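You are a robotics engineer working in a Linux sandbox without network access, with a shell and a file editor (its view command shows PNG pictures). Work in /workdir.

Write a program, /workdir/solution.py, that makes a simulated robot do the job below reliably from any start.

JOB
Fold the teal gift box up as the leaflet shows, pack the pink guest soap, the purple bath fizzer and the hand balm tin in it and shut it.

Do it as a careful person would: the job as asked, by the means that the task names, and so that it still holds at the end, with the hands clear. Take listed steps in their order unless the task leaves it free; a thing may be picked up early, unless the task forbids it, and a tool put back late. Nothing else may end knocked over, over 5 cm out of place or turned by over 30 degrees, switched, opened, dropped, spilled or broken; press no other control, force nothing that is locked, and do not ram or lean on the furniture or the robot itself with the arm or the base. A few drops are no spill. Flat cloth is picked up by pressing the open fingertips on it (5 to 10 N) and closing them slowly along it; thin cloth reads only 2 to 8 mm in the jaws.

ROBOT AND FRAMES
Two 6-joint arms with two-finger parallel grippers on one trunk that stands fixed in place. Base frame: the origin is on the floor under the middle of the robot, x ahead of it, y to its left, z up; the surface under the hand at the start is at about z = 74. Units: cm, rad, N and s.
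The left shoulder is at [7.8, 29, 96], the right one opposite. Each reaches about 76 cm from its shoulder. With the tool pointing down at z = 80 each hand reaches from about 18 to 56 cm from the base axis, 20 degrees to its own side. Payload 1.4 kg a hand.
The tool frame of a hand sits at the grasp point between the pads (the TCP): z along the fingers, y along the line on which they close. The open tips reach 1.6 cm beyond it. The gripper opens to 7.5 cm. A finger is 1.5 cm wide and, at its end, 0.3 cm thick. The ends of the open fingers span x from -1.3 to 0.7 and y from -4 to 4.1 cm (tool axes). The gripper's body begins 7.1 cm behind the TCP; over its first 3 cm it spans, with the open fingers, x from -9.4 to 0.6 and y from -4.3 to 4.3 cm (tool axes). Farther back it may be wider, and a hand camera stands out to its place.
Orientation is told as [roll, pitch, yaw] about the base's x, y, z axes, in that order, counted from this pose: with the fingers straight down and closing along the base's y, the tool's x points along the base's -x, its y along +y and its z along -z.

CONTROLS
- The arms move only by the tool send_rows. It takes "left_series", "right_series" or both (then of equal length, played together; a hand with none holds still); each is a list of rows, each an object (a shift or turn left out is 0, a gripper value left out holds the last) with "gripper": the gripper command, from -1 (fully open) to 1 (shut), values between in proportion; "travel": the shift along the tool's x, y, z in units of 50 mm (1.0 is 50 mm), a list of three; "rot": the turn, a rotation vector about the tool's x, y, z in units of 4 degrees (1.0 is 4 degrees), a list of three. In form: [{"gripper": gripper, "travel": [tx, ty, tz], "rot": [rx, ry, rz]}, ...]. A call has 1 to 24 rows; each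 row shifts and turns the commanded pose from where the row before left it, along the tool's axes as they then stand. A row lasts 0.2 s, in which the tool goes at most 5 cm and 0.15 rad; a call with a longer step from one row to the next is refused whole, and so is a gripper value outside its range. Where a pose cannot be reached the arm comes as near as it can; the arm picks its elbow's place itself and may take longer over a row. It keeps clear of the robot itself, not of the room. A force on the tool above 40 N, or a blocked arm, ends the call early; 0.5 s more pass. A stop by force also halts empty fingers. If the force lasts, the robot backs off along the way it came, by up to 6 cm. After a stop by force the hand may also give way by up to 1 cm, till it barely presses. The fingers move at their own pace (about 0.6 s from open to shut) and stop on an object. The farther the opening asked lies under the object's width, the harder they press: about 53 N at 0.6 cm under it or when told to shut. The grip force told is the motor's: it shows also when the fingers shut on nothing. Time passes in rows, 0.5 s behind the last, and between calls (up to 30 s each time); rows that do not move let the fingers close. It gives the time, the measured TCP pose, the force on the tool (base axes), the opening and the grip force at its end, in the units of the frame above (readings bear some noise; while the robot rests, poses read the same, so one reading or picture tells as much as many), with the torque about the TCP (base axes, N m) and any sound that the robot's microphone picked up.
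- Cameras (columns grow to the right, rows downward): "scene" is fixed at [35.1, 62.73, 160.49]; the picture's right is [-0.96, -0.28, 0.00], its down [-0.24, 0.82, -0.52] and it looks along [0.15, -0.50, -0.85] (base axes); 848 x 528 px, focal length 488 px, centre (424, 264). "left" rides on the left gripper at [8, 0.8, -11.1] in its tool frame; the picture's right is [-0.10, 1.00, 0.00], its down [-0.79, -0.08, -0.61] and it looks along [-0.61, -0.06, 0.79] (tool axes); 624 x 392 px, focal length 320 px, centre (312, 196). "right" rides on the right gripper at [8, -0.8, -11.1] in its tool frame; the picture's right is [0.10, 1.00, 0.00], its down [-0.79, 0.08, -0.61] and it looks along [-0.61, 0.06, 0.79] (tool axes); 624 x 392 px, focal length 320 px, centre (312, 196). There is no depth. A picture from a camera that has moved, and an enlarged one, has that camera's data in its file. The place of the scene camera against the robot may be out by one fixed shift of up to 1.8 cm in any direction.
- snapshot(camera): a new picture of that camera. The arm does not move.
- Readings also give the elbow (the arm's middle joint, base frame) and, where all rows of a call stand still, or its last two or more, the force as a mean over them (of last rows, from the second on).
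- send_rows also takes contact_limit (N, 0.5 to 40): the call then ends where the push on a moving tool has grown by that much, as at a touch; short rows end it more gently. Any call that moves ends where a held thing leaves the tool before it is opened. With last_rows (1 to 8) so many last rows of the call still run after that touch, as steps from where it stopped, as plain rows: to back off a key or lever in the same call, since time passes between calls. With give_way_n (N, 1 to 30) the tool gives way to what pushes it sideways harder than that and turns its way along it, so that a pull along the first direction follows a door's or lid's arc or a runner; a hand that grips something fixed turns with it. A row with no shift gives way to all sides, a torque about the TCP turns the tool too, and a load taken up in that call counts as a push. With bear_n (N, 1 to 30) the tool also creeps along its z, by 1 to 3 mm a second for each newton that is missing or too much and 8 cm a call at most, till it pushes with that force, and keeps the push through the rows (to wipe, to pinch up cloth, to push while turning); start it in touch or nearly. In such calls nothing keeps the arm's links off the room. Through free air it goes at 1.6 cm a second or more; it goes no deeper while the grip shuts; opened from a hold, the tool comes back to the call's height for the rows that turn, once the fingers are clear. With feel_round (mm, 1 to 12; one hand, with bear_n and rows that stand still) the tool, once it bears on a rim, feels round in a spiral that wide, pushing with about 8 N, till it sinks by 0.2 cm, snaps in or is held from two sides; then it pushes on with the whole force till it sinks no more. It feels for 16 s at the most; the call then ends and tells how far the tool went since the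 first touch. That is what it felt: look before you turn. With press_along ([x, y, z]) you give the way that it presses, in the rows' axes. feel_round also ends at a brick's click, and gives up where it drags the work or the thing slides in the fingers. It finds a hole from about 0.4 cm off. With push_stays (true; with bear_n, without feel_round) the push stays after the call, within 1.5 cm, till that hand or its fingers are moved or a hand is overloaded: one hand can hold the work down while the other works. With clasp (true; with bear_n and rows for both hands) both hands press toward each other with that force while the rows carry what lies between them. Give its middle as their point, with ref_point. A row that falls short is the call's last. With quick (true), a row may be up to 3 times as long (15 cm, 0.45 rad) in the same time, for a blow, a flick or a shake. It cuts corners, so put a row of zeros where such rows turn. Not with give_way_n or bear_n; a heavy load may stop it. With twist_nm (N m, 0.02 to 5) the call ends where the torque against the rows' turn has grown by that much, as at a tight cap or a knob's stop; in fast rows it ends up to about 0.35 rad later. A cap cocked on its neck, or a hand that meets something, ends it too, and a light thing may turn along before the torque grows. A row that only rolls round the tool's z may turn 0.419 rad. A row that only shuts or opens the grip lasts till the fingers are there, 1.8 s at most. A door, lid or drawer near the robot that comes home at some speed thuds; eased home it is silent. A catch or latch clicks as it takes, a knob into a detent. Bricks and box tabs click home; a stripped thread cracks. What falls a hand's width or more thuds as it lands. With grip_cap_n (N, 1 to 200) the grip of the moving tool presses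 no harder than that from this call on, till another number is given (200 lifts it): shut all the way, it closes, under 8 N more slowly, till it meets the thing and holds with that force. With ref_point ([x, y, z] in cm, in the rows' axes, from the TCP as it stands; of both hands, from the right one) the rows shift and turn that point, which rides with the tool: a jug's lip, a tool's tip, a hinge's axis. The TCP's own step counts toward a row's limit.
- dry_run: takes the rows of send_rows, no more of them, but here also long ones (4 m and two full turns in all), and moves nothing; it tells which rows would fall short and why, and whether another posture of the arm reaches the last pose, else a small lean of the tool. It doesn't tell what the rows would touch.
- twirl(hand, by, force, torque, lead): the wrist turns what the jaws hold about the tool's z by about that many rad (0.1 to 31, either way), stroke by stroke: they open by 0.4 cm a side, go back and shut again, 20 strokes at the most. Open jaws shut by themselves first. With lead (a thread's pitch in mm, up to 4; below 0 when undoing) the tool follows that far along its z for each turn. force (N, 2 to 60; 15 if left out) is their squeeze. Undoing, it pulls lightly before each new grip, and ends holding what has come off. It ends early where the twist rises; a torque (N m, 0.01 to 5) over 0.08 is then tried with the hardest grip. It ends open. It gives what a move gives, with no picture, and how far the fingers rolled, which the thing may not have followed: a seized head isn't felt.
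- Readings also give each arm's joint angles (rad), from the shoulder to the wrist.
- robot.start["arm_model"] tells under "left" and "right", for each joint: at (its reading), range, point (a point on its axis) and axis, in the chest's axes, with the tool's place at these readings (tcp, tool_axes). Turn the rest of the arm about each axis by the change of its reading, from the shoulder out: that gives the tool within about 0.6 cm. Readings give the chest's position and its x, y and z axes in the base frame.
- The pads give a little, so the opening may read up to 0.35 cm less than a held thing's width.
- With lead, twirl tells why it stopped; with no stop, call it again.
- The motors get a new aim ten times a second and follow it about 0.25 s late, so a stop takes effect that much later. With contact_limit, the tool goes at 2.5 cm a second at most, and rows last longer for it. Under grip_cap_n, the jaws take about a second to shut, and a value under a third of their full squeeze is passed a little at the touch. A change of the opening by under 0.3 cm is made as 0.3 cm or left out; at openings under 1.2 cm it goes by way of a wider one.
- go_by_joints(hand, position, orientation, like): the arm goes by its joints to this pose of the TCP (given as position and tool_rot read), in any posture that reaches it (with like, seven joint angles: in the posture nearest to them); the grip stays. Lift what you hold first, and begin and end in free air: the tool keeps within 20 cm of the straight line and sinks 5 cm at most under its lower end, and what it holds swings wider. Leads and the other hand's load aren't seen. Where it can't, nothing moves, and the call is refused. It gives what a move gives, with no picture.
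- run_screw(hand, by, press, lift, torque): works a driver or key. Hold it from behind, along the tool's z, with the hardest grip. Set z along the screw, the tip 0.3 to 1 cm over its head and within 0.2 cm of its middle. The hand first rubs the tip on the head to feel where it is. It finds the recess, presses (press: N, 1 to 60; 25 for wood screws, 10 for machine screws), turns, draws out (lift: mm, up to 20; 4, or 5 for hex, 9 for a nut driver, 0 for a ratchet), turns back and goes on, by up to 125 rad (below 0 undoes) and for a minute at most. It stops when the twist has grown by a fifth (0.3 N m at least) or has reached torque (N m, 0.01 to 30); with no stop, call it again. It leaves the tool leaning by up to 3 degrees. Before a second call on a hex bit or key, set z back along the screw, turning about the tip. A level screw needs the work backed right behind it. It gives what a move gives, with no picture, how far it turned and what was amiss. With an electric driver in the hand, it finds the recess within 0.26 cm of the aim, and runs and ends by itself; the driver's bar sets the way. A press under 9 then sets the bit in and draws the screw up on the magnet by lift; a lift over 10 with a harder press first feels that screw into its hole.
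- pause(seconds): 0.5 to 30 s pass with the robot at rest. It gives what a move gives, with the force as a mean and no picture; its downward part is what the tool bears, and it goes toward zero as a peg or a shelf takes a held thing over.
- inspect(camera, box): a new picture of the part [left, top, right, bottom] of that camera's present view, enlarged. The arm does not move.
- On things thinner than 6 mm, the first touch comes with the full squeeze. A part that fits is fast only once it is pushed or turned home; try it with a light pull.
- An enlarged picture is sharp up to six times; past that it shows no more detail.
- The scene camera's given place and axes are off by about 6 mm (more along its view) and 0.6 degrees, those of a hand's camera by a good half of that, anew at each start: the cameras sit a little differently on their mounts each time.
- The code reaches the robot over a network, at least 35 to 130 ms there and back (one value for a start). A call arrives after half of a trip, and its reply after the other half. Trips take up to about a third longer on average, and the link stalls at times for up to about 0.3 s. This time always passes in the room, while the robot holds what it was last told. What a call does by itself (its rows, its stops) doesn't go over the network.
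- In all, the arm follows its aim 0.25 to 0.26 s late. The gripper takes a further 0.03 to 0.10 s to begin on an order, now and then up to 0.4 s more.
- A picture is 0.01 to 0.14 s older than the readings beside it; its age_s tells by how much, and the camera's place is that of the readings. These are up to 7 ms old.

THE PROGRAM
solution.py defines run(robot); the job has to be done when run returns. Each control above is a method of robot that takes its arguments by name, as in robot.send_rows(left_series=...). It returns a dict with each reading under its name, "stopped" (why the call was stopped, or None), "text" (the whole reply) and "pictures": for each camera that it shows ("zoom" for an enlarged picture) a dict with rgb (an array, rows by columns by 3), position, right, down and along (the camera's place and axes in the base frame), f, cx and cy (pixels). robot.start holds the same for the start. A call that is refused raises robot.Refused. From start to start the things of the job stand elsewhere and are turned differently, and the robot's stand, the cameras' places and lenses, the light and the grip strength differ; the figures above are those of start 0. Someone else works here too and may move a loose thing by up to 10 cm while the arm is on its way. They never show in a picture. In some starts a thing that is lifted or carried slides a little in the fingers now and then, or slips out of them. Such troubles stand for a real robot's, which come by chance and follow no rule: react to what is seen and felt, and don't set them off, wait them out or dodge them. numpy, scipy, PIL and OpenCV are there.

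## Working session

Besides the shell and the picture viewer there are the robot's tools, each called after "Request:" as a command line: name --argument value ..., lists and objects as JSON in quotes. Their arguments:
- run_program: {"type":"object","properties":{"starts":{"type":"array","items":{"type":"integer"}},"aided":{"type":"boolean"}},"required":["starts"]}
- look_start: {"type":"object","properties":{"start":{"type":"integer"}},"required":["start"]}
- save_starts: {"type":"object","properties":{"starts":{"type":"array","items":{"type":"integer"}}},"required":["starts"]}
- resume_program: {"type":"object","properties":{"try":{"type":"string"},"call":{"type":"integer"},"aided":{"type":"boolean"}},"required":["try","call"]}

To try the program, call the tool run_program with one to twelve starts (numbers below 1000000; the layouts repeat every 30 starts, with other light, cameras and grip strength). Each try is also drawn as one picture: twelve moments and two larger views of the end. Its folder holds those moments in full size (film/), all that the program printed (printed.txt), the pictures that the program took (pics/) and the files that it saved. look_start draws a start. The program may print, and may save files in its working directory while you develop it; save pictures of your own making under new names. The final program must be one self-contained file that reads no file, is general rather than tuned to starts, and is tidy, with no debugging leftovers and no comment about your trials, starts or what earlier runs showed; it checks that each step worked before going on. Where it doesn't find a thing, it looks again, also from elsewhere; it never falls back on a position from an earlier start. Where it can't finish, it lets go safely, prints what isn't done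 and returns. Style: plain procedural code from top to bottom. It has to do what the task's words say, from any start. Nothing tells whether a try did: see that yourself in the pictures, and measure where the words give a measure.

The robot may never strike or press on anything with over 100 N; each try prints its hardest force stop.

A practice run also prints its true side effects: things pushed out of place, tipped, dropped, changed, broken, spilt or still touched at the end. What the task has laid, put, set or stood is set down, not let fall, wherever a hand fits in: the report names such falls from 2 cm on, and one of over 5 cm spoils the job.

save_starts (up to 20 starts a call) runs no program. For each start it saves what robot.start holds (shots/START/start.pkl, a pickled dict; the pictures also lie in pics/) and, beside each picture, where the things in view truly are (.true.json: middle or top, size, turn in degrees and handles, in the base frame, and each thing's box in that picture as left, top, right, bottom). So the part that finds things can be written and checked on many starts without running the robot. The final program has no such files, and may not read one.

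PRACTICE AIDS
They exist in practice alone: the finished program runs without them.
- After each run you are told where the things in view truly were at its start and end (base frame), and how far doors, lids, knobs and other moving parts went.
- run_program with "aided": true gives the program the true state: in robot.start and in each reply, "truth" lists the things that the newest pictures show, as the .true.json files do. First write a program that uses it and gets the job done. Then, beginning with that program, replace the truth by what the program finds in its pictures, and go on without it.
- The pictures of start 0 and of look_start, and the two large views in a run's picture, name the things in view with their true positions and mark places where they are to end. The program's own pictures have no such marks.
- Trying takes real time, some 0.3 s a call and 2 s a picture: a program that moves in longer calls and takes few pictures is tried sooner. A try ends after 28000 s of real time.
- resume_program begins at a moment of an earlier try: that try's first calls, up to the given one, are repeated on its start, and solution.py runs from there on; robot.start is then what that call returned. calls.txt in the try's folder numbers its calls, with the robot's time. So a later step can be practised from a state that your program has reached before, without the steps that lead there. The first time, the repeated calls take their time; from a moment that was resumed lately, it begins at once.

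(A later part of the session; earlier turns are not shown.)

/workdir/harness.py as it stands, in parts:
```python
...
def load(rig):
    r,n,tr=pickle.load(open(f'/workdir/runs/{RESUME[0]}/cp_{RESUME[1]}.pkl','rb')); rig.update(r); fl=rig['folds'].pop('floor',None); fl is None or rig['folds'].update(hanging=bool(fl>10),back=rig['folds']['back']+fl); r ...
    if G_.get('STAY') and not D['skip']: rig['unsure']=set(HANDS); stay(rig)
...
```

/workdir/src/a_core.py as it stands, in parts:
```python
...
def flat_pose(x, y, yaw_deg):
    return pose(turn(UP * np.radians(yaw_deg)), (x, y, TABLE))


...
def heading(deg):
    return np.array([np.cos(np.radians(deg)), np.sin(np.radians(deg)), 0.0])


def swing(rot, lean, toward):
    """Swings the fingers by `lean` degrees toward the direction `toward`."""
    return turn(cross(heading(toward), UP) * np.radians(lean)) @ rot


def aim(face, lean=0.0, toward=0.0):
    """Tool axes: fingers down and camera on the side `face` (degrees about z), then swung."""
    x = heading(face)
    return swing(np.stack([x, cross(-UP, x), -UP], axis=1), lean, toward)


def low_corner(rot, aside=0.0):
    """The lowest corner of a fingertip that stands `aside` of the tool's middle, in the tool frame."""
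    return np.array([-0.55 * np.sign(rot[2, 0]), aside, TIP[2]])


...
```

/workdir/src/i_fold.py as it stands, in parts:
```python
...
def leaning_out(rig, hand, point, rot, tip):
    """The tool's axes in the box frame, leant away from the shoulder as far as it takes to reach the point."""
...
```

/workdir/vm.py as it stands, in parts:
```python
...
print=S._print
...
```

View /workdir/runs/074_start75/film.png

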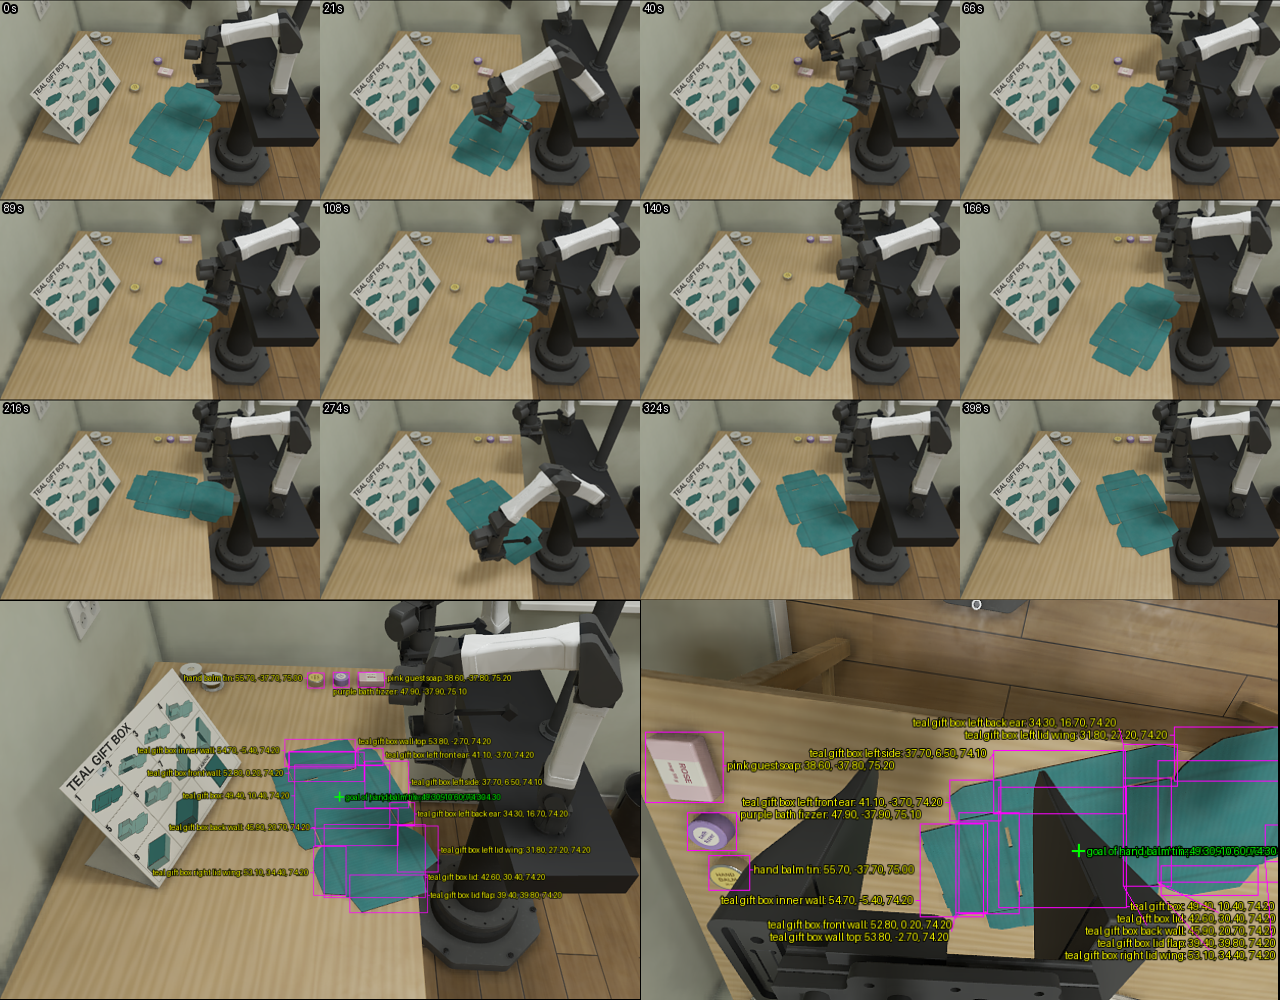

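```bash
cd /workdir && cat vm.py | head -30; sed -n 1,179p src/a_core.py
```

```text
import pickle,numpy as np,os,sys,cv2
sys.path.insert(0,'/workdir'); os.makedirs('/tmp/t',exist_ok=True); os.chdir('/tmp/t')
import solution as S
from solution import *
print=S._print
def unp(p): return dict(p,rgb=cv2.imdecode(p['jpg'],1))
class R: truth={}
def loadmap(run):
    d=pickle.load(open(f'/workdir/runs/{run}/map.pkl','rb')); return {'wood':d['wood'],'box':d['box'],'robot':R,'dq':{h:np.zeros(6) for h in HANDS}},[unp(p) for p in d['pics']]
if __name__=='__main__':
    out=[]; S.D['misfits']=[0]
    for run in sys.argv[1:]:
        rig,pics=loadmap(run); S.map_table(rig,pics); L=[]
        for p in pics:
            im,seen=from_above(p,p['pose'],p['rgb'].astype(np.float32)); im[~seen|(im.max(-1)<60)]=np.nan; L.append(im)
        M=np.nan_to_num(np.nanmedian(L,0)).astype(np.uint8); M=cv2.resize(M,None,fx=2,fy=2)
        e=cv2.resize(np.abs(on_table(rig,GROUND)).astype(np.float32),None,fx=2,fy=2)<.15; M[e]=(255,0,0)
        cv2.drawContours(M,cv2.findContours(cv2.resize((rig['room']>0).astype(np.uint8),None,fx=2,fy=2),cv2.RETR_LIST,cv2.CHAIN_APPROX_NONE)[0],-1,(0,0,255))
        out.append(M[::-1,::-1]); print(run,edge_at(rig,0),bearing(rig['edge'][0]),*S.D['lines'][-2:])
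    while len(out)%2: out.append(out[0]*0)
    cv2.imwrite('/workdir/a.png',np.vstack([np.hstack(out[i:i+2]) for i in range(0,len(out),2)])[...,::-1])
"""Folds the teal gift box as its leaflet shows, packs the soap, the fizzer and the tin, and shuts it.

The arms are first calibrated on the flat blank. After each step a jointed model of the box is
fitted to both hand cameras' pictures, and the step is repeated if its creases aren't as they
should be. A RuntimeError stands for a step that went wrong. Units: cm, N, degrees.
"""
import re

import numpy as np
import cv2
from scipy.spatial.transform import Rotation

TABLE = 74.0
HANDS = ("left", "right")
SIDE = {"left": 1, "right": -1}
TIP = np.array([0.0, 0.0, 1.6])           # middle of the shut fingertips, tool frame
APEXES = np.array([[0.55, -3.9, 1.6], [0.55, 3.9, 1.6]])    # the open fingertips' corners on the camera's side
SHOULDER = {hand: np.array([6.0, 30.0 * SIDE[hand]]) for hand in HANDS}
UP = np.array([0.0, 0.0, 1.0])
TEAL = 0.3                                # log(green / red) above which a pixel is card


# ---------------------------------------------------------------- geometry

def unit(v):
    v = np.asarray(v, float)
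    return v / np.linalg.norm(v)


def cross(a, b):
    return np.array([a[1] * b[2] - a[2] * b[1], a[2] * b[0] - a[0] * b[2], a[0] * b[1] - a[1] * b[0]])


def turn(vec):
    """Rotation matrix of a rotation vector (rad)."""
    return cv2.Rodrigues(np.asarray(vec, float))[0]


def turn_vec(rot):
    return Rotation.from_matrix(rot).as_rotvec()


def pose(rot=None, at=(0, 0, 0)):
    T = np.eye(4)
    if rot is not None:
        T[:3, :3] = rot
    T[:3, 3] = at
    return T


def inv(T):
    return pose(T[:3, :3].T, -T[:3, :3].T @ T[:3, 3])


def apply(T, points):
    return np.asarray(points, float) @ T[:3, :3].T + T[:3, 3]


def about(point, vec):
    """Pose that turns by a rotation vector about an axis through a point."""
    rot = turn(vec)
    return pose(rot, point - rot @ point)


def nudge(x):
    """Pose of a shift and a rotation vector."""
    return pose(turn(x[3:]), x[:3])


def flat_pose(x, y, yaw_deg):
    return pose(turn(UP * np.radians(yaw_deg)), (x, y, TABLE))


def bearing(v):
    return np.degrees(np.arctan2(v[1], v[0]))


def yaw_of(T):
    return bearing(T[:, 0])


def wrap(deg):
    return (deg + 180.0) % 360.0 - 180.0


def blend(A, B, t):
    rot = A[:3, :3] @ turn(t * turn_vec(A[:3, :3].T @ B[:3, :3]))
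    return pose(rot, A[:3, 3] + t * (B[:3, 3] - A[:3, 3]))


def heading(deg):
    return np.array([np.cos(np.radians(deg)), np.sin(np.radians(deg)), 0.0])


def swing(rot, lean, toward):
    """Swings the fingers by `lean` degrees toward the direction `toward`."""
    return turn(cross(heading(toward), UP) * np.radians(lean)) @ rot


def aim(face, lean=0.0, toward=0.0):
    """Tool axes: fingers down and camera on the side `face` (degrees about z), then swung."""
    x = heading(face)
    return swing(np.stack([x, cross(-UP, x), -UP], axis=1), lean, toward)


def low_corner(rot, aside=0.0):
    """The lowest corner of a fingertip that stands `aside` of the tool's middle, in the tool frame."""
    return np.array([-0.55 * np.sign(rot[2, 0]), aside, TIP[2]])


def backed(T, distance):
    return T @ pose(None, (0, 0, -distance))


def raised(T, height):
    return pose(None, (0, 0, height)) @ T


def tool_at(point, rot, on_tool=TIP):
    """Tool pose that brings the point `on_tool` to `point`."""
    return pose(rot, np.asarray(point, float) - rot @ on_tool)


# ---------------------------------------------------------------- arms

def other(hand):
    return HANDS[hand == "left"]


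def make_arm(start, hand):
    model = start["arm_model"][hand]
    used = [0, 1, 3, 4, 5, 6]
    chest = pose(np.array(start["chest axes"]).T, start["chest position"])
    u, _, vt = np.linalg.svd(np.array(model["tool_axes"]).T)
    return {"at": np.array(model["at"])[used], "range": np.array(model["range"])[used],
            "point": apply(chest, np.array(model["point"])[used]),
            "axis": np.array([unit(chest[:3, :3] @ model["axis"][i]) for i in used]),
            "tool": chest @ pose(u @ vt, model["tcp"])}


def forward(arm, q):
    """Tool pose, and a point and the direction of each joint's axis."""
    T = np.eye(4)
    points, axes = [], []
    for p, a, d in zip(arm["point"], arm["axis"], q - arm["at"]):
        points.append(T[:3, :3] @ p + T[:3, 3])
        axes.append(T[:3, :3] @ a)
        T = T @ about(p, a * d)
    return T @ arm["tool"], np.array(points), np.array(axes)


def solve_joints(arm, goal, q, limits=None):
    """Joint angles nearest to a tool pose, and by how much (cm) they miss it."""
    q = np.array(q, float)
    low, high = (arm["range"] if limits is None else limits).T
    for _ in range(40):
        T, points, axes = forward(arm, q)
        err = np.r_[goal[:3, 3] - T[:3, 3], 15 * turn_vec(goal[:3, :3] @ T[:3, :3].T)]
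        miss = np.linalg.norm(err)
        if miss < 0.02:
            break
        J = np.vstack([np.cross(axes, T[:3, 3] - points).T, 15 * axes.T])
        slope = J.T @ err
        J = J * ~(((q <= low) & (slope < 0)) | ((q >= high) & (slope > 0)))
        step = np.linalg.solve(J.T @ J + 0.5 * np.eye(6), J.T @ err)
        moved = np.clip(q + step * 0.4 / max(0.4, np.abs(step).max()), low, high)
        if np.abs(moved - q).max() < 2e-4:
            break
        q = moved
    return q, miss


def read_pose(reply, hand):
    rot = Rotation.from_euler("xyz", reply[hand + "_tool_rot"]).as_matrix()
    return pose(rot @ np.diag([-1.0, 1.0, -1.0]), reply[hand + "_position"])


def read_joints(reply, hand):
    return np.array(reply[hand + "_joint angles"])[[0, 1, 3, 4, 5, 6]]
```

```bash
cd /workdir && cat mock.py mockall.sh; sed -n 1,93p src/b_model.py
```

```text
"""Kinematic stand-in for smoke tests: python3 mock.py START"""
import sys,os,pickle,copy,numpy as np,cv2,time,json,inspect
N=int(sys.argv[1]); sys.path.insert(0,'/workdir'); os.makedirs(f'/tmp/mock/{N}',exist_ok=True); os.chdir(f'/tmp/mock/{N}')
import solution as S, clear
from scipy.spatial.transform import Rotation
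EDGE={0:(24,-3),1:(36,8),2:(20,-6),3:(30,5),4:(20,-5),5:(21,-3),6:(19,0),7:(18,0),8:(30,-3),9:(27,5),10:(24,3),11:(25,-2),12:(24,4),13:(24,-5),14:(25,-5),15:(29,-7),16:(22,0),17:(24,0),18:(21,0),19:(24,-4)}[N%30]
class Robot:
    class Refused(Exception): pass
    def __init__(s,n):
        s.start=pickle.load(open(f'/workdir/shots/{n}/start.pkl','rb')); th=[]
        for m in (n%30,n%30+30):
            for c in ['scene','left','right']:
                if os.path.exists(f'/workdir/shots/{m}'): th+=json.load(open(f'/workdir/shots/{m}/pics/000_{c}.true.json'))['things']
        T={t['name']:t for t in th[::-1]}; s.start.pop('truth',None); b=T['teal gift box']; s.B=S.flat_pose(*b['centre'][:2],b['yaw']); s.folds={}
        s.things={n:S.flat_pose(*T[v]['centre'][:2],T[v]['yaw']) for n,v in S.ITEMS.items()}
        s.arm={h:S.make_arm(s.start,h) for h in S.HANDS}; s.q={h:S.read_joints(s.start,h) for h in S.HANDS}
        s.cmd={h:S.read_pose(s.start,h) for h in S.HANDS}; s.w={h:7.5 for h in S.HANDS}; s.t=0; s.qr=dict(s.q); s.held=None
        s.M={h:S.inv(s.cmd[h])@S.camera_pose(s.start['pictures'][h]) for h in S.HANDS}
    def reply(s):
        r={'time_s':s.t,'stopped':None,'text':'','pictures':{}}; fn=[f.f_code.co_name for f,_ in __import__('traceback').walk_stack(sys._getframe())]
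        for h in S.HANDS:
            T=S.forward(s.arm[h],s.qr[h])[0]; r[h+'_position']=T[:3,3]; r[h+'_tool_rot']=Rotation.from_matrix(T[:3,:3]@np.diag([-1.,1,-1])).as_euler('xyz')
            r[h+'_joint angles']=np.insert(s.qr[h],2,0); r[h+'_grip_width']=max(s.w[h],.85 if 'fold_front' in fn else .22); r[h+'_gripper_force']=0; r[h+'_force']=[0,0,0]
        if 'fold_front' in fn and 'roll_front' not in fn and 'transit' not in fn: r['text']='heard: click'
        if s.w['right']>5: s.held=None
        elif s.held: s.things[s.held[0]]=T@s.held[1]
        elif 'carry' in fn:
            for n,P in s.things.items():
                if np.linalg.norm(P[:3,3]-S.apply(T,S.TIP))<2: s.held=(n,S.inv(T)@P)
        if s.held: r['right_grip_width']=4.9
        return r
    def send_rows(s,left_series=None,right_series=None,**kw):
        n=len(left_series or right_series); assert 1<=n<=24; g1=g2=g3=99; short=0
        for k in range(n):
            for h,rows in (('left',left_series),('right',right_series)):
                if not rows: continue
                r=rows[k]; tr=np.array(r['travel'])*5; ro=np.radians(np.array(r['rot'])*4); assert np.linalg.norm(tr)<=5.001 and np.linalg.norm(ro)<=.1501,(tr,ro)
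                s.cmd[h]=s.cmd[h]@S.pose(S.turn(ro),tr); s.w[h]=(1-r['gripper'])*3.75
                s.q[h],m=S.solve_joints(s.arm[h],s.cmd[h],s.q[h]); short=max(short,m)
                P=S.apply(s.cmd[h],S.HAND_POINTS); g3=min(g3,np.maximum(P[:,0]-17.5,P[:,2]-89).min())
            g1=min(g1,clear.links(S,s.arm,s.q))
        T={h:S.aimed(s.rig,h)[0] for h in S.HANDS}; g2=clear.hands(S,T,s.w)
        for h in S.HANDS: s.qr[h]=S.solve_joints(s.arm[h],T[h],s.q[h])[0]-s.rig['dq'][h] if h in s.rig['aim'] else s.q[h]
        if g1<4.5 or g2<2 or g3<1.5 or short>.4: S.log(f'MOCK t{s.t:.0f} links {g1:.1f} hands {g2:.1f} stand {g3:.1f} short {short:.1f}',' < '.join([f'{f.f_code.co_name}:{l-f.f_code.co_firstlineno}' for f,l in __import__('traceback').walk_stack(sys._getframe()) if 'solution' in f.f_code.co_filename and f.f_code.co_name not in ('send','glide','_','<lambda>','g')][:3]))
        s.t+=.55+.2*n; return s.reply()
    def snapshot(s,camera):
        p=dict(s.start['pictures'][camera]); s.t+=.1
        if camera!='scene':
            C=S.forward(s.arm[camera],s.qr[camera])[0]@s.M[camera]; p.update(position=C[:3,3],right=C[:3,0],down=C[:3,1],along=C[:3,2])
        C=S.camera_pose(p); H,W=p['rgb'].shape[:2]; u,v=np.meshgrid(np.arange(W)+.5-p['cx'],np.arange(H)+.5-p['cy']); d=np.stack([u,v,u*0+p['f']],-1)@C[:3,:3].T
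        G=S.apply(S.inv(S.flat_pose(EDGE[0],0,EDGE[1])),C[:3,3]+d*((74-C[2,3])/np.minimum(d[...,2:],-1e-3)))
        im=np.zeros_like(p['rgb']); im[:]=(160,138,100); im[(G[...,0]<0)|(G[...,1]<-50)]=(100,78,50); im[(G[...,0]>41)&(G[...,1]>3)&(G[...,1]<43)]=(200,200,200)
        def poly(P,c):
            P=S.apply(S.inv(C),P)
            if (P[:,2]>1).all(): cv2.fillConvexPoly(im,cv2.convexHull((S.pixels(p,P)*16).astype(np.int32)),c,cv2.LINE_AA,4)
        for P in S.panel_corners(S.panel_poses(s.folds)): poly(S.apply(s.B,P),(55,110,115))
        for n,c in (('soap',(200,165,170)),('fizzer',(150,120,190)),('tin',(200,180,90))): poly(S.apply(s.things[n],S.THINGS[n]['shape']),c)
        if camera!='scene':
            for y in (-1,1): poly(S.apply(C@S.inv(s.M[camera]),[(.55,y*(s.w[camera]/2+.15),1.6),(.55,y*s.w[camera]/2,-5),(.55,y*(s.w[camera]/2+2),-5),(-8,y*s.w[camera]/2,-5)]),(30,30,30))
        p['rgb']=im; return {'pictures':{camera:p,'zoom':p},'text':'','time_s':s.t}
r=Robot(N)
@S.wrapf('send')
def _(f,rig,*a,**k): r.rig=rig; return f(rig,*a,**k)
rng=np.random.default_rng(N)
@S.wrapf('look')
def _(f,rig,e):
    r.B=rig['box']; r.folds={**rig['folds'],**e}; f(rig,e)
@S.wrapf('fit_box')
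def _(f,pics,box,folds,names,c): return f(pics,box,folds,names,c) if os.environ.get('FIT') else (1,r.B,dict(r.folds))
@S.wrapf('push_once')
def _(f,rig,g): f(rig,g); rig['box']=rig['box']@S.nudge(rng.normal(size=6)*(.6,.6,0,0,0,.04))
@S.wrapf('stroke')
def _(f,rig,h,rot,pts,press,drag):
    f(rig,h,rot,pts,press,drag)
    for n,P in r.things.items():
        if pts[0][2]>75 and np.linalg.norm(P[:2,3]-pts[0][:2])<2: P[:3,3]+=pts[-1]-pts[0]
S.run(r); S.log('sim',r.t)
#!/bin/bash
export OMP_NUM_THREADS=1 OPENBLAS_NUM_THREADS=1
L=${@:-$(seq 0 19)}
echo $L | tr ' ' '\n' | xargs -P2 -I{} sh -c 'python3 /workdir/mock.py {} > /tmp/mock/out{}.txt 2>&1'
for n in $L; do echo "$n: $(tail -1 /tmp/mock/out$n.txt | cut -c1-110) $(grep -c predicted /tmp/mock/$n/log.txt) pushes $(grep -c stroke /tmp/mock/$n/log.txt) strokes $(tail -1 /tmp/mock/$n/log.txt | cut -c1-8)"; done
python3 - $L <<'P'
import sys,re,collections
W=collections.defaultdict(dict)
for n in sys.argv[1:]:
    cp='0'
    for l in open(f'/tmp/mock/{n}/log.txt'):
        if l.startswith('CP'): cp=l.split()[1]
        m=re.match(r' MISS (\w+) ([\d.]+) \[.*\] (.*)',l)
        if m: k=(cp,'miss '+m[1],m[3]); W[k][n]=max(W[k].get(n,0),float(m[2]))
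        m=re.match(r'MOCK t\d+ links (\S+) hands (\S+) stand (\S+) short (\S+) (\S+ < \S+)',l)
        if m:
            for nm,v,bad,f in (('links',m[1],float(m[1])<4,min),('hands',m[2],float(m[2])<1.5,min),('stand',m[3],float(m[3])<1.5,min),('short',m[4],float(m[4])>.4,max)):
                if bad: k=(cp,nm,m[5].replace(' ','')); W[k][n]=f(W[k].get(n,float(v)),float(v))
for k in sorted(W): print(*k,len(W[k]),' '.join(f'{n}:{v}' for n,v in list(W[k].items())[:7]))
P


# ---------------------------------------------------------------- the blank

THICK = 0.26
MIDDLE = np.array([0.0, 5.6, 0.0])        # the blank's centre of mass


def mirrored(outline):
    return [(-u, v) for u, v in reversed(outline)]


def both_halves(half):
    return half + mirrored(half)


def make_panels():
    """Each panel of the flat blank: parent, a point of its crease, the crease's direction, outline.
    Box frame: origin under the middle of the floor, u across, v toward the lid, z up."""
    panels = {"floor": (None, (0, 0), (1, 0, 0), both_halves([(9.65, -8.15), (9.65, 8.15)])),
              "front": ("floor", (0, -8.15), (-1, 0, 0), both_halves([(9.75, -13.45), (9.7, -8.15)])),
              "top": ("front", (0, -13.45), (-1, 0, 0), both_halves([(9.3, -14.2), (9.3, -13.45)])),
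              "inner": ("top", (0, -14.2), (-1, 0, 0),
                        both_halves([(3.4, -19.3), (3.8, -19.62), (6.8, -19.62), (7.2, -19.3),
                                     (9.0, -19.3), (9.3, -14.2)])),
              "back": ("floor", (0, 8.15), (1, 0, 0), both_halves([(9.6, 8.15), (9.6, 13.45)])),
              "lid": ("back", (0, 13.45), (1, 0, 0), both_halves([(9.2, 13.45), (9.2, 28.8)])),
              "flap": ("lid", (0, 28.8), (1, 0, 0), both_halves([(8.65, 28.8), (7.5, 33.25)]))}
    for s, sign in (("+", 1), ("-", -1)):
        for name, parent, at, axis, outline in (
                ("side", "floor", (9.65, 0), (0, -sign, 0), [(9.65, -7.9), (14.9, -7.9), (14.9, 7.9), (9.65, 7.9)]),
                ("front ear", "side" + s, (0, -7.9), (-1, 0, 0),
                 [(9.9, -7.9), (9.9, -13.85), (13.65, -13.85), (14.7, -11.8), (14.7, -7.9)]),
                ("back ear", "side" + s, (0, 7.9), (1, 0, 0),
                 [(14.7, 7.9), (14.7, 11.8), (13.65, 13.85), (9.9, 13.85), (9.9, 7.9)]),
                ("wing", "lid", (9.2, 0), (0, -sign, 0),
                 [(9.2, 14.1), (9.9, 14.2), (10.75, 14.65), (11.7, 15.6), (12.75, 17.25), (13.6, 19.0),
                  (13.6, 26.3), (9.2, 28.2)])):
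            panels[name + s] = (parent, (sign * at[0], at[1]), axis, outline if sign > 0 else mirrored(outline))
    return {name: {"parent": parent, "crease": np.array([*at, THICK / 2]), "axis": np.array(axis, float),
                   "outline": np.array(outline)} for name, (parent, at, axis, outline) in panels.items()}


PANELS = make_panels()
CREASES = list(PANELS)[1:]
LID_CREASE = np.array([0, 8.15, 5.43])    # with the back wall upright
SLOTS = [np.array([(a, -7.85), (a, -7.35), (b, -7.35), (b, -7.85)]) for a, b in ((3.55, 7.15), (-7.15, -3.55))]


def hinge(name, angle):
    return about(PANELS[name]["crease"], PANELS[name]["axis"] * np.radians(angle))


def panel_poses(folds):
    """Pose of each panel in the box frame, for the creases' angles. A box that is bent at its back
    crease rocks on it: either the tray lies on the table, or the lid does and the tray is hanging."""
    poses = {"floor": hinge("back", -folds["back"] if folds.get("hanging") else 0)}
    for name in CREASES:
        parent = poses[PANELS[name]["parent"]]
        poses[name] = parent @ hinge(name, folds[name]) if folds.get(name) else parent
    return poses


def panel_corners(poses):
    return [p["outline"] @ T[:3, :2].T + T[:3, 2] * THICK / 2 + T[:3, 3] for p, T in zip(PANELS.values(), poses.values())]


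def inside(points, outline):
    """Which 2-D points lie in a polygon."""
    a, b = outline, np.roll(outline, -1, axis=0)
    x, y = points[:, :1], points[:, 1:2]
    slope = (b[:, 0] - a[:, 0]) / (b[:, 1] - a[:, 1] + 1e-12)
    return (((a[:, 1] > y) != (b[:, 1] > y)) & (x < a[:, 0] + slope * (y - a[:, 1]))).sum(1) % 2 == 1


def make_rim(spacing=0.6):
    """Points along all panels' outlines: panel index, place, outward normal, and whether it is a crease."""
    index, places, normals = [], [], []
    loops = [(i, p["outline"]) for i, p in enumerate(PANELS.values())] + [(0, slot) for slot in SLOTS]
    for i, outline in loops:
        for a, b in zip(outline, np.roll(outline, -1, axis=0)):
            count = int(round(np.linalg.norm(b - a) / spacing))
            for t in (np.arange(count) + 0.5) / max(count, 1):
                index.append(i)
                places.append([*(a + t * (b - a)), THICK / 2])
                normals.append(unit([b[1] - a[1], a[0] - b[0], 0]))
    index, places, normals = np.array(index), np.array(places), np.array(normals)
    beyond = (places + 0.05 * normals)[:, :2]
    crease = np.any([inside(beyond, p["outline"]) & (index != i) for i, p in enumerate(PANELS.values())], axis=0)
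    return {"panel": index, "at": places, "out": normals, "crease": crease}


RIM = make_rim()
```

```bash
cd /workdir && cat > /tmp/t1.py <<'E'
import sys; sys.path.insert(0,'/workdir')
from vm import *
class Rb: start=pickle.load(open('/workdir/shots/15/start.pkl','rb'))
def orig(f):
    while f.__closure__ and f.__name__ in('g','_'):
        f=[c.cell_contents for c in f.__closure__ if callable(c.cell_contents) and c.cell_contents.__name__!='_'][0]
    return f
rig=orig(S.connect)(Rb)
for yaw in (10,18,26):
  for y in (6,10,14):
    print('yaw',yaw,'y',y,end=': ')
    for v,l0 in ((2,25),(5,25),(7,25)):
      res=[]
      for x in (44,45,46,47,48,49,50,51):
        rig['box']=flat_pose(x,y,yaw); out=heading(0); edge=np.array([14.9,v,.13]); rot=swing(aim(90,l0,270),8,180)
        rot=leaning_out(rig,'left',edge+1.8*out,rot,low_corner(rot,3.75*np.sign(rot[:,1]@out)))
        res.append(round(-7.5*rot[2,1]*np.sign(rot[:,1]@out),1))
      print('v',v,' '.join(map(str,res)),end=' | ')
    print()
E
python3 /tmp/t1.py; grep -h -A3 "^CP 2.1" runs/07[2-4]*/steps.txt | grep -E "catch_edge:9 L" | cut -c1-100; grep -h -B1 "^CP 2.1" runs/07[2-4]*/steps.txt | grep look | cut -c1-40
```

```text
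yaw 10 y 6: v 2 0.4 0.0 0.0 -0.3 -0.7 -1.0 -1.0 -1.4 | v 5 0.7 0.3 -0.0 -0.0 -0.4 -0.7 -1.1 -1.1 | v 7 0.7 0.7 0.3 -0.0 -0.4 -0.4 -0.8 -1.1 | 
yaw 10 y 10: v 2 0.7 0.3 -0.0 -0.4 -0.4 -0.7 -1.1 -1.5 | v 5 0.7 0.3 0.3 -0.0 -0.4 -0.4 -0.8 -1.1 | v 7 1.0 0.7 0.3 -0.1 -0.1 -0.4 -0.8 -1.2 | 
yaw 10 y 14: v 2 0.7 0.3 -0.1 -0.1 -0.4 -0.8 -1.2 -1.2 | v 5 0.7 0.7 0.3 -0.1 -0.4 -0.4 -0.8 -1.2 | v 7 1.0 0.7 0.3 -0.1 -0.1 -0.5 -0.8 -0.8 | 
yaw 18 y 6: v 2 0.7 0.7 0.4 0.1 0.1 -0.3 -0.6 -0.9 | v 5 1.0 1.0 0.7 0.4 0.4 0.0 -0.3 -0.6 | v 7 1.0 1.0 1.0 0.7 0.4 0.4 0.0 -0.3 | 
yaw 18 y 10: v 2 1.0 0.7 0.7 0.4 0.0 -0.3 -0.3 -0.7 | v 5 1.0 1.0 0.7 0.7 0.4 0.0 -0.3 -0.3 | v 7 1.0 1.0 1.0 0.7 0.3 0.3 -0.0 -0.4 | 
yaw 18 y 14: v 2 1.0 0.7 0.7 0.3 -0.0 -0.0 -0.4 -0.7 | v 5 1.0 1.0 0.7 0.7 0.3 -0.0 -0.0 -0.4 | v 7 1.0 1.0 1.0 0.7 0.3 0.3 -0.0 -0.4 | 
yaw 26 y 6: v 2 1.0 1.0 1.0 0.7 0.5 0.4 0.1 -0.2 | v 5 1.0 1.0 1.0 1.0 0.7 0.7 0.4 0.1 | v 7 1.0 1.0 1.0 1.0 1.0 1.0 0.7 0.4 | 
yaw 26 y 10: v 2 1.0 1.0 1.0 0.7 0.7 0.4 0.1 -0.2 | v 5 1.0 1.0 1.0 1.0 1.0 0.7 0.4 0.4 | v 7 1.0 1.0 1.0 1.0 1.0 1.0 0.7 0.4 | 
yaw 26 y 14: v 2 1.0 1.0 1.0 1.0 0.7 0.4 0.1 0.1 | v 5 1.0 1.0 1.0 1.0 1.0 0.7 0.4 0.4 | v 7 1.0 1.0 1.0 1.0 1.0 1.0 0.7 0.4 | 
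 151 catch_edge:9 L[16.6 2.1 0.1] F[0.3 -0.5 -3.9] box[0.1 -0.1] -0 t0 
 287 catch_edge:9 L[16.9 2.3 0.4] F[0.3 -0.7 -4.5] box[0.4 -0.] 0 t0 
 150 catch_edge:9 L[16.7 2.1 0.1] F[0. -0.2 -3.6] box[0.2 0.1] 0 t0 
 151 catch_edge:9 L[16.7 2.1 0.1] F[0.5 -0.7 -3.9] box[0.1 -0.1] -0 t0 
 179 catch_edge:9 L[16.7 2. 0.2] F[0.3 -0.7 -4.3] box[0.4 0.] -0 t0 
 301 catch_edge:9 L[17.1 2.2 0.6] F[1. -1. -5.1] box[0.3 0.2] 0 t0 
 165 catch_edge:9 L[16.7 2.2 0.3] F[0.2 -0.5 -4.4] box[0.1 0.1] 0 t0 
 189 catch_edge:9 L[16.9 2.2 0.1] F[-0. -0.5 -3.6] box[0.2 -0.] -0 t0 
 183 catch_edge:9 L[16.7 2.2 0.1] F[0.2 -0.5 -3.9] box[0.1 -0.2] 0 t0 
 252 catch_edge:9 L[16.9 2.4 0.3] F[0.4 -0.9 -4.4] box[0.3 -0.1] 1 t0 
 180 catch_edge:9 L[16.5 2.1 0.2] F[0.2 -0.5 -4.2] box[0.3 -0.1] 0 t0 
 306 catch_edge:9 L[16.8 2.3 0.5] F[1. -1.1 -5.2] box[0.3 0.] 0 t0 
 172 catch_edge:9 L[16.7 2.3 0.1] F[0.1 -0.6 -3.9] box[0.2 -0.] -0 t0 
 119 catch_edge:9 L[16.5 2.1 0.1] F[0.1 -0.2 -3.8] box[0.2 -0.1] 0 t0 
 192 catch_edge:9 L[16.8 2.1 0.4] F[0.4 -0.5 -4.5] box[0.2 0.2] 0 t0 
 220 catch_edge:9 L[16.9 2.2 0.2] F[0.1 -0.3 -4.3] box[0.4 -0.] 1 t0 
 312 catch_edge:9 L[17. 2.2 0.9] F[1.2 -1.3 -5.9] box[0.2 0.1] 1 t0 
 155 catch_edge:9 L[16.8 2.2 -0.2] F[0.2 -0.3 -3.4] box[0.2 -0.2] 0 t0 
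 180 catch_edge:9 L[16.6 2.1 -0.1] F[0.1 -0.3 -3.2] box[0.3 -0.3] 0 t0 
 look76 [41.6 9.3] 17 ag0.98 err[-0.1 0.
 look136 [45.6 11.] 17 ag0.99 err[-0.4 0
 look76 [41.7 10.2] 18 ag1.00 err[-0.2 -
 look78 [45.3 8.8] 20 ag0.99 err[-0.1 0.
 look83 [41.1 11.4] 19 ag0.99 err[-0.4 -
 look138 [48.5 10.9] 17 ag0.99 err[-0.3 
 look84 [41.7 12.4] 15 ag0.99 err[-0.1 -
 look96 [42.5 11.] 18 ag0.98 err[-0.3 0.
 look91 [41.1 10.4] 12 ag0.98 err[-0.2 0
 look93 [41.2 12.1] 20 ag0.98 err[-0.1 0
 look117 [45.8 11.5] 16 ag0.99 err[-0.3 
 look92 [43.4 12.] 20 ag0.99 err[-0.3 0.
 look140 [47.8 9.8] 16 ag0.99 err[-0.3 -
 look84 [41.3 9.9] 17 ag0.98 err[-0.2 0.
 look94 [41.5 11.2] 15 ag1.00 err[-0.2 -
 look60 [42.4 10.4] 22 ag0.98 err[-0.2 0
 look95 [40.2 10.6] 14 ag0.97 err[-0.2 -
 look107 [41.5 13.8] 18 ag0.98 err[-0.4 
 look141 [49.3 10.7] 19 ag0.98 err[-0.2 
 look76 [41.9 8.9] 22 ag0.98 err[-0.2 0.
 look89 [43.1 9.3] 20 ag0.99 err[-0.3 0.
```

```bash
cd /workdir && cat harness.py | head -150; cat clear.py
```

```text
# ======== dev harness
import pickle,sys,time,os
np.set_printoptions(precision=1,suppress=True,linewidth=200)
G_=globals(); G_.setdefault('OVERRIDE',0); G_.setdefault('RESUME',None); G_.setdefault('UNTIL',99); G_.setdefault('MAXSTEPS',999)
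LOG=open('log.txt','w'); STEPS=open('steps.txt','w'); D={'stage':0,'k':0,'skip':0,'n':0,'old':{},'steps':0}
def fmt(a): return re.sub(r'\[ ','[',re.sub(r' +',' ',' '.join(map(str,a)))).replace(' ]',']')
def vlog(*a): STEPS.write(fmt(a)+'\n'); STEPS.flush()
def log(*a): LOG.write(fmt(a)+'\n'); LOG.flush(); vlog(*a)
_print=print
def print(*a): _print(*a); log('!!',*a)
NAMES={'left side':'side-','right side':'side+','left front ear':'front ear-','right front ear':'front ear+','left back ear':'back ear-','right back ear':'back ear+','front wall':'front','wall top':'top','inner wall':'inner','back wall':'back','lid':'lid','left lid wing':'wing-','right lid wing':'wing+','lid flap':'flap'}
ITEMS={'soap':'pink guest soap','fizzer':'purple bath fizzer','tin':'hand balm tin'}
def sh(n): return n.replace('front ear','fe').replace('back ear','be')
class Count:
    def __init__(s,robot,n=0): s.r=robot; s.n=n; s.start=robot.start; s.Refused=robot.Refused; s.truth={}; s.note(robot.start)
    def note(s,r):
        for t in r.get('truth',[]): s.truth[t['name']]=t
        for l in r.get('text','').split('\n'):
            if 'heard' in l: log('  SOUND',r.get('time_s'),l[:100])
            if 'short by' in l or 'stopped' in l[:12]: log('  STOP',r.get('time_s'),l[:220])
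    def __getattr__(s,k):
        f=getattr(s.r,k)
        def g(**kw):
            s.n+=1; r=f(**kw); s.note(r); return r
        return g
def truth(rig):
    T=rig['robot'].truth
    if 'teal gift box' not in T: return None,None
    b=T['teal gift box']; f={NAMES[t['name'][14:]]:t['now'] for t in T.values() if 'now' in t}; f['hanging']=False
    if b['tilt']>8 and abs(b['tilt']-f.get('back',0))<5: f['hanging']=True
    B=rig.get('W',np.eye(4))@flat_pose(*b['centre'][:2],b['yaw'])
    return B@pose(None,(0,-8.15*(1-np.cos(np.radians(f['hanging']*b['tilt']))),0)),f
def packed(p): return {**{k:v for k,v in p.items() if k not in('rgb','votes','ridge')},'jpg':cv2.imencode('.png',p['rgb'])[1]}
def wrapf(name):
    def deco(g):
        f=G_[name]; G_[name]=lambda *a,**k: g(f,*a,**k)
    return deco
def callers():
    f=sys._getframe(); out=[]
    while f:
        if f.f_code.co_name not in('callers','<lambda>','_','glide'): out.append(f'{f.f_code.co_name}:{f.f_lineno-f.f_code.co_firstlineno}')
        f=f.f_back
    return '<'.join(out[:2])
@wrapf('glide')
def _(f,rig,paths,*a,**k):
    for h,p in paths.items():
        q=joints(rig,h); worst=(0,None)
        for w in p:
            q,m=solve_joints(rig['arm'][h],w[0],q,limits(rig,h)); worst=max(worst,(m,q),key=lambda x:x[0])
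        if worst[0]>.4: log('  MISS',h,round(worst[0],1),np.round(worst[1],2).tolist(),callers())
    try: f(rig,paths,*a,**k)
    finally:
        if 'box' in rig and 'transit' not in callers():
            B=rig['box']; s=f"   {rig['reply']['time_s']:.0f} {callers().split('<')[0]}"
            for h in paths: s+=f" {h[0].upper()}{tip_now(rig,h)} F{B[:3,:3].T@felt(rig,h)}"
            T,A=truth(rig)
            if T is not None:
                E=inv(B)@T; s+=f" box{E[:2,3]} {yaw_of(E):.0f} t{rig['robot'].truth['teal gift box']['tilt']} "+' '.join(f"{sh(n)}={v:.0f}" for n,v in A.items() if abs(v-D['old'].get(n,0))>1.5)
                D['old'].update({n:v for n,v in A.items() if abs(v-D['old'].get(n,0))>1.5})
            vlog(s)
@wrapf('grip')
def _(f,rig,h,w,**k):
    r=f(rig,h,w,**k)
    if w==0: vlog('   grip',h,r)
    return r
@wrapf('take')
def _(f,rig,h):
    p=f(rig,h); D.setdefault('pics',[]).append(p); D['pics']=D['pics'][-2:]; return p
@wrapf('agreement')
def _(f,*a): D['agree']=f(*a); return D['agree']
@wrapf('look')
def _(f,rig,expected):
    if D['skip']: return
    before=(rig['box'],dict(rig['folds'])); t=time.process_time()
    try: f(rig,expected)
    except RuntimeError as e:
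        log('  LOOK FAILED',e)
        if not OVERRIDE: raise
    finally:
        T,A=truth(rig); D['n']+=1
        pickle.dump({'pics':[packed(p) for p in D['pics']],'before':before,'expected':expected,'truth':(T,A),'wood':rig['wood'],'after':(rig['box'],rig['folds'])},open(f"look_{rig['robot'].n:03d}.pkl",'wb'))
    s=f"  look{rig['robot'].n} {rig['box'][:2,3]} {yaw_of(rig['box']):.0f} ag{D['agree']:.2f}"
    if T is None: log(s,*[f"{sh(n)}={rig['folds'][n]:.0f}" for n in expected]); return
    E=inv(T)@rig['box']
    log(s,f"err{E[:2,3]} {yaw_of(E):.1f}",*[f"{sh(n)}={rig['folds'][n]:.0f}/{A.get(n,0):.0f}" for n in A if n in expected or abs(rig['folds'][n]-A[n])>(12 if n!='hanging' else .5)])
    if OVERRIDE:
        if np.linalg.norm(E[:2,3])>1.5 or abs(yaw_of(E))>4: rig['box']=T; log('  OVERRIDE pose')
        for n in A:
            if abs(rig['folds'][n]-A[n])>(6 if n in expected else 15): rig['folds'][n]=A[n]; log('  OVERRIDE',n)
@wrapf('find_thing')
def _(f,rig,p,name):
    r=f(rig,p,name); t=rig['robot'].truth.get(ITEMS[name])
    pickle.dump({'pic':packed(p),'wood':rig['wood'],'edge':rig['edge'],'box':rig['box'],'off':rig.get('off'),'truth':{n:rig['robot'].truth.get(v) for n,v in ITEMS.items()}},open(f"thing_{rig['robot'].n:03d}.pkl",'wb'))
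    e=r and t and np.r_[r[0][:2,3]-apply(rig['W'],t['centre'])[:2],wrap(2*(yaw_of(r[0])-t['yaw']-rig['off'][2]))/2*(name=='soap')]
    (log if 'approach' in callers() or (r and t and np.abs(e/(1,1,5)).max()>1) else vlog)(f"  thing{rig['robot'].n}",name,r and (r[0][:2,3],round(yaw_of(r[0])),int(r[1])),'err',e)
    return r
@wrapf('map_table')
def _(f,rig,pics):
    pickle.dump({'pics':[packed(p) for p in pics],'wood':rig['wood'],'box':rig['box']},open('map.pkl','wb')); f(rig,pics)
    b=rig['robot'].truth.get('teal gift box')
    if b: rig['off']=np.r_[rig['box'][:2,3]-b['centre'][:2],wrap(yaw_of(rig['box'])-b['yaw'])]; rig['W']=rig['box']@inv(flat_pose(*b['centre'][:2],b['yaw']))
    log('box',rig['box'][:2,3],round(yaw_of(rig['box'])),'off',rig.get('off'),'edge',round(edge_at(rig,0),1),round(bearing(rig['edge'][0]),1),'dq',*[np.degrees(rig['dq'][h]) for h in HANDS],'misfit',np.array(D['misfits']).max().round(1),len(D['misfits']),*D['lines'][-2:])
@wrapf('strongest_line')
def _(f,*a): r=f(*a); D.setdefault('lines',[]).append(np.array(r)); return r
@wrapf('calibrate')
def _(f,*a): r=f(*a); D['misfits']=r[1]; return r
@wrapf('stroke')
def _(f,rig,h,rot,pts,*a): log('  stroke',h,pts[0][:2],pts[-1][:2],'lean',round(np.degrees(np.arccos(-rot[2,2])))); f(rig,h,rot,pts,*a)
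@wrapf('push_once')
def _(f,rig,g): f(rig,g); log('  predicted',rig['box'][:2,3],round(yaw_of(rig['box'])))
@wrapf('push_blank')
def _(f,*a):
    if not D['skip']: f(*a)
def save(rig,tag):
    name=f"{D['stage']}.{D['k']}"; pickle.dump(({k:v for k,v in rig.items() if k!='robot'}|{'reply':{k:v for k,v in rig['reply'].items() if k!='pictures'}},rig['robot'].n,rig['robot'].truth),open(f'cp_{name}.pkl','wb'))
    log(f"CP {name} call {rig['robot'].n} t{rig['reply']['time_s']:.0f}",tag)
def load(rig):
    r,n,tr=pickle.load(open(f'/workdir/runs/{RESUME[0]}/cp_{RESUME[1]}.pkl','rb')); rig.update(r); fl=rig['folds'].pop('floor',None); fl is None or rig['folds'].update(hanging=bool(fl>10),back=rig['folds']['back']+fl); rig['robot'].n=n; rig['robot'].truth={**tr,**rig['robot'].truth}
    if G_.get('STAY') and not D['skip']: rig['unsure']=set(HANDS); stay(rig)
@wrapf('carry_out')
def _(f,rig,what,*a,**k):
    if what not in('pushing the blank','moving the box'):
        D['k']+=1
        if D['skip']>D['k']: return
        if D['skip']: D['skip']=0; load(rig)
        D['steps']+=1; save(rig,what)
        if D['steps']>MAXSTEPS: raise SystemExit
    f(rig,what,*a,**k)
for i_,n_ in enumerate(['get_bearings','clear_table','fold_sides','fold_ears','fold_front_wall','fold_lid','pack','shut']):
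    @wrapf(n_)
    def _(f,rig,i=i_,n=n_):
        D['stage'],D['k']=i,0
        if RESUME:
            s,k=map(int,RESUME[1].split('.'))
            if i<s: return
            if i==s: D['skip']=k; load(rig)
        if i and not D['skip']: save(rig,n)
        if i>UNTIL: raise SystemExit
        f(rig)
@wrapf('run')
def _(f,robot):
    t=time.time()
    try: f(Count(robot))
    except SystemExit: pass
    log('END wall',round(time.time()-t),'cpu',round(time.process_time()))
import numpy as np
from scipy.spatial import cKDTree
src=open('/workdir/design.py').read(); exec(src[src.index('def hand_cloud'):src.index('CL={}')])
CL={}
def hc(w):
    w=round(w)
    if w not in CL: CL[w]=hand_cloud(w)
    return CL[w]
t=np.linspace(0,1,16)[:,None]
def seg(a,b): return a*(1-t)+b*t
def dd(a,b): return np.linalg.norm(a[:,None]-b[None],axis=-1).min()
def links(S,arm,q):
    """clearance by the checker's model (want >=2)"""
    T={};P={}
    for h in S.HANDS: T[h],P[h],_=S.forward(arm[h],q[h])
    part={h:np.vstack([seg(P[h][2],P[h][3]),seg(P[h][3],P[h][4]),seg(P[h][4],P[h][5]),seg(P[h][5],S.apply(T[h],(-4.4,0,-8)))]) for h in S.HANDS}
    return min(dd(part['left'],part['right'])-11,*[dd(part[h],S.apply(T[S.other(h)],[(8,0,-12)]))-8 for h in S.HANDS])
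def hands(S,T,w): return cKDTree(S.apply(T['left'],hc(w['left']))).query(S.apply(T['right'],hc(w['right'])))[0].min()
```

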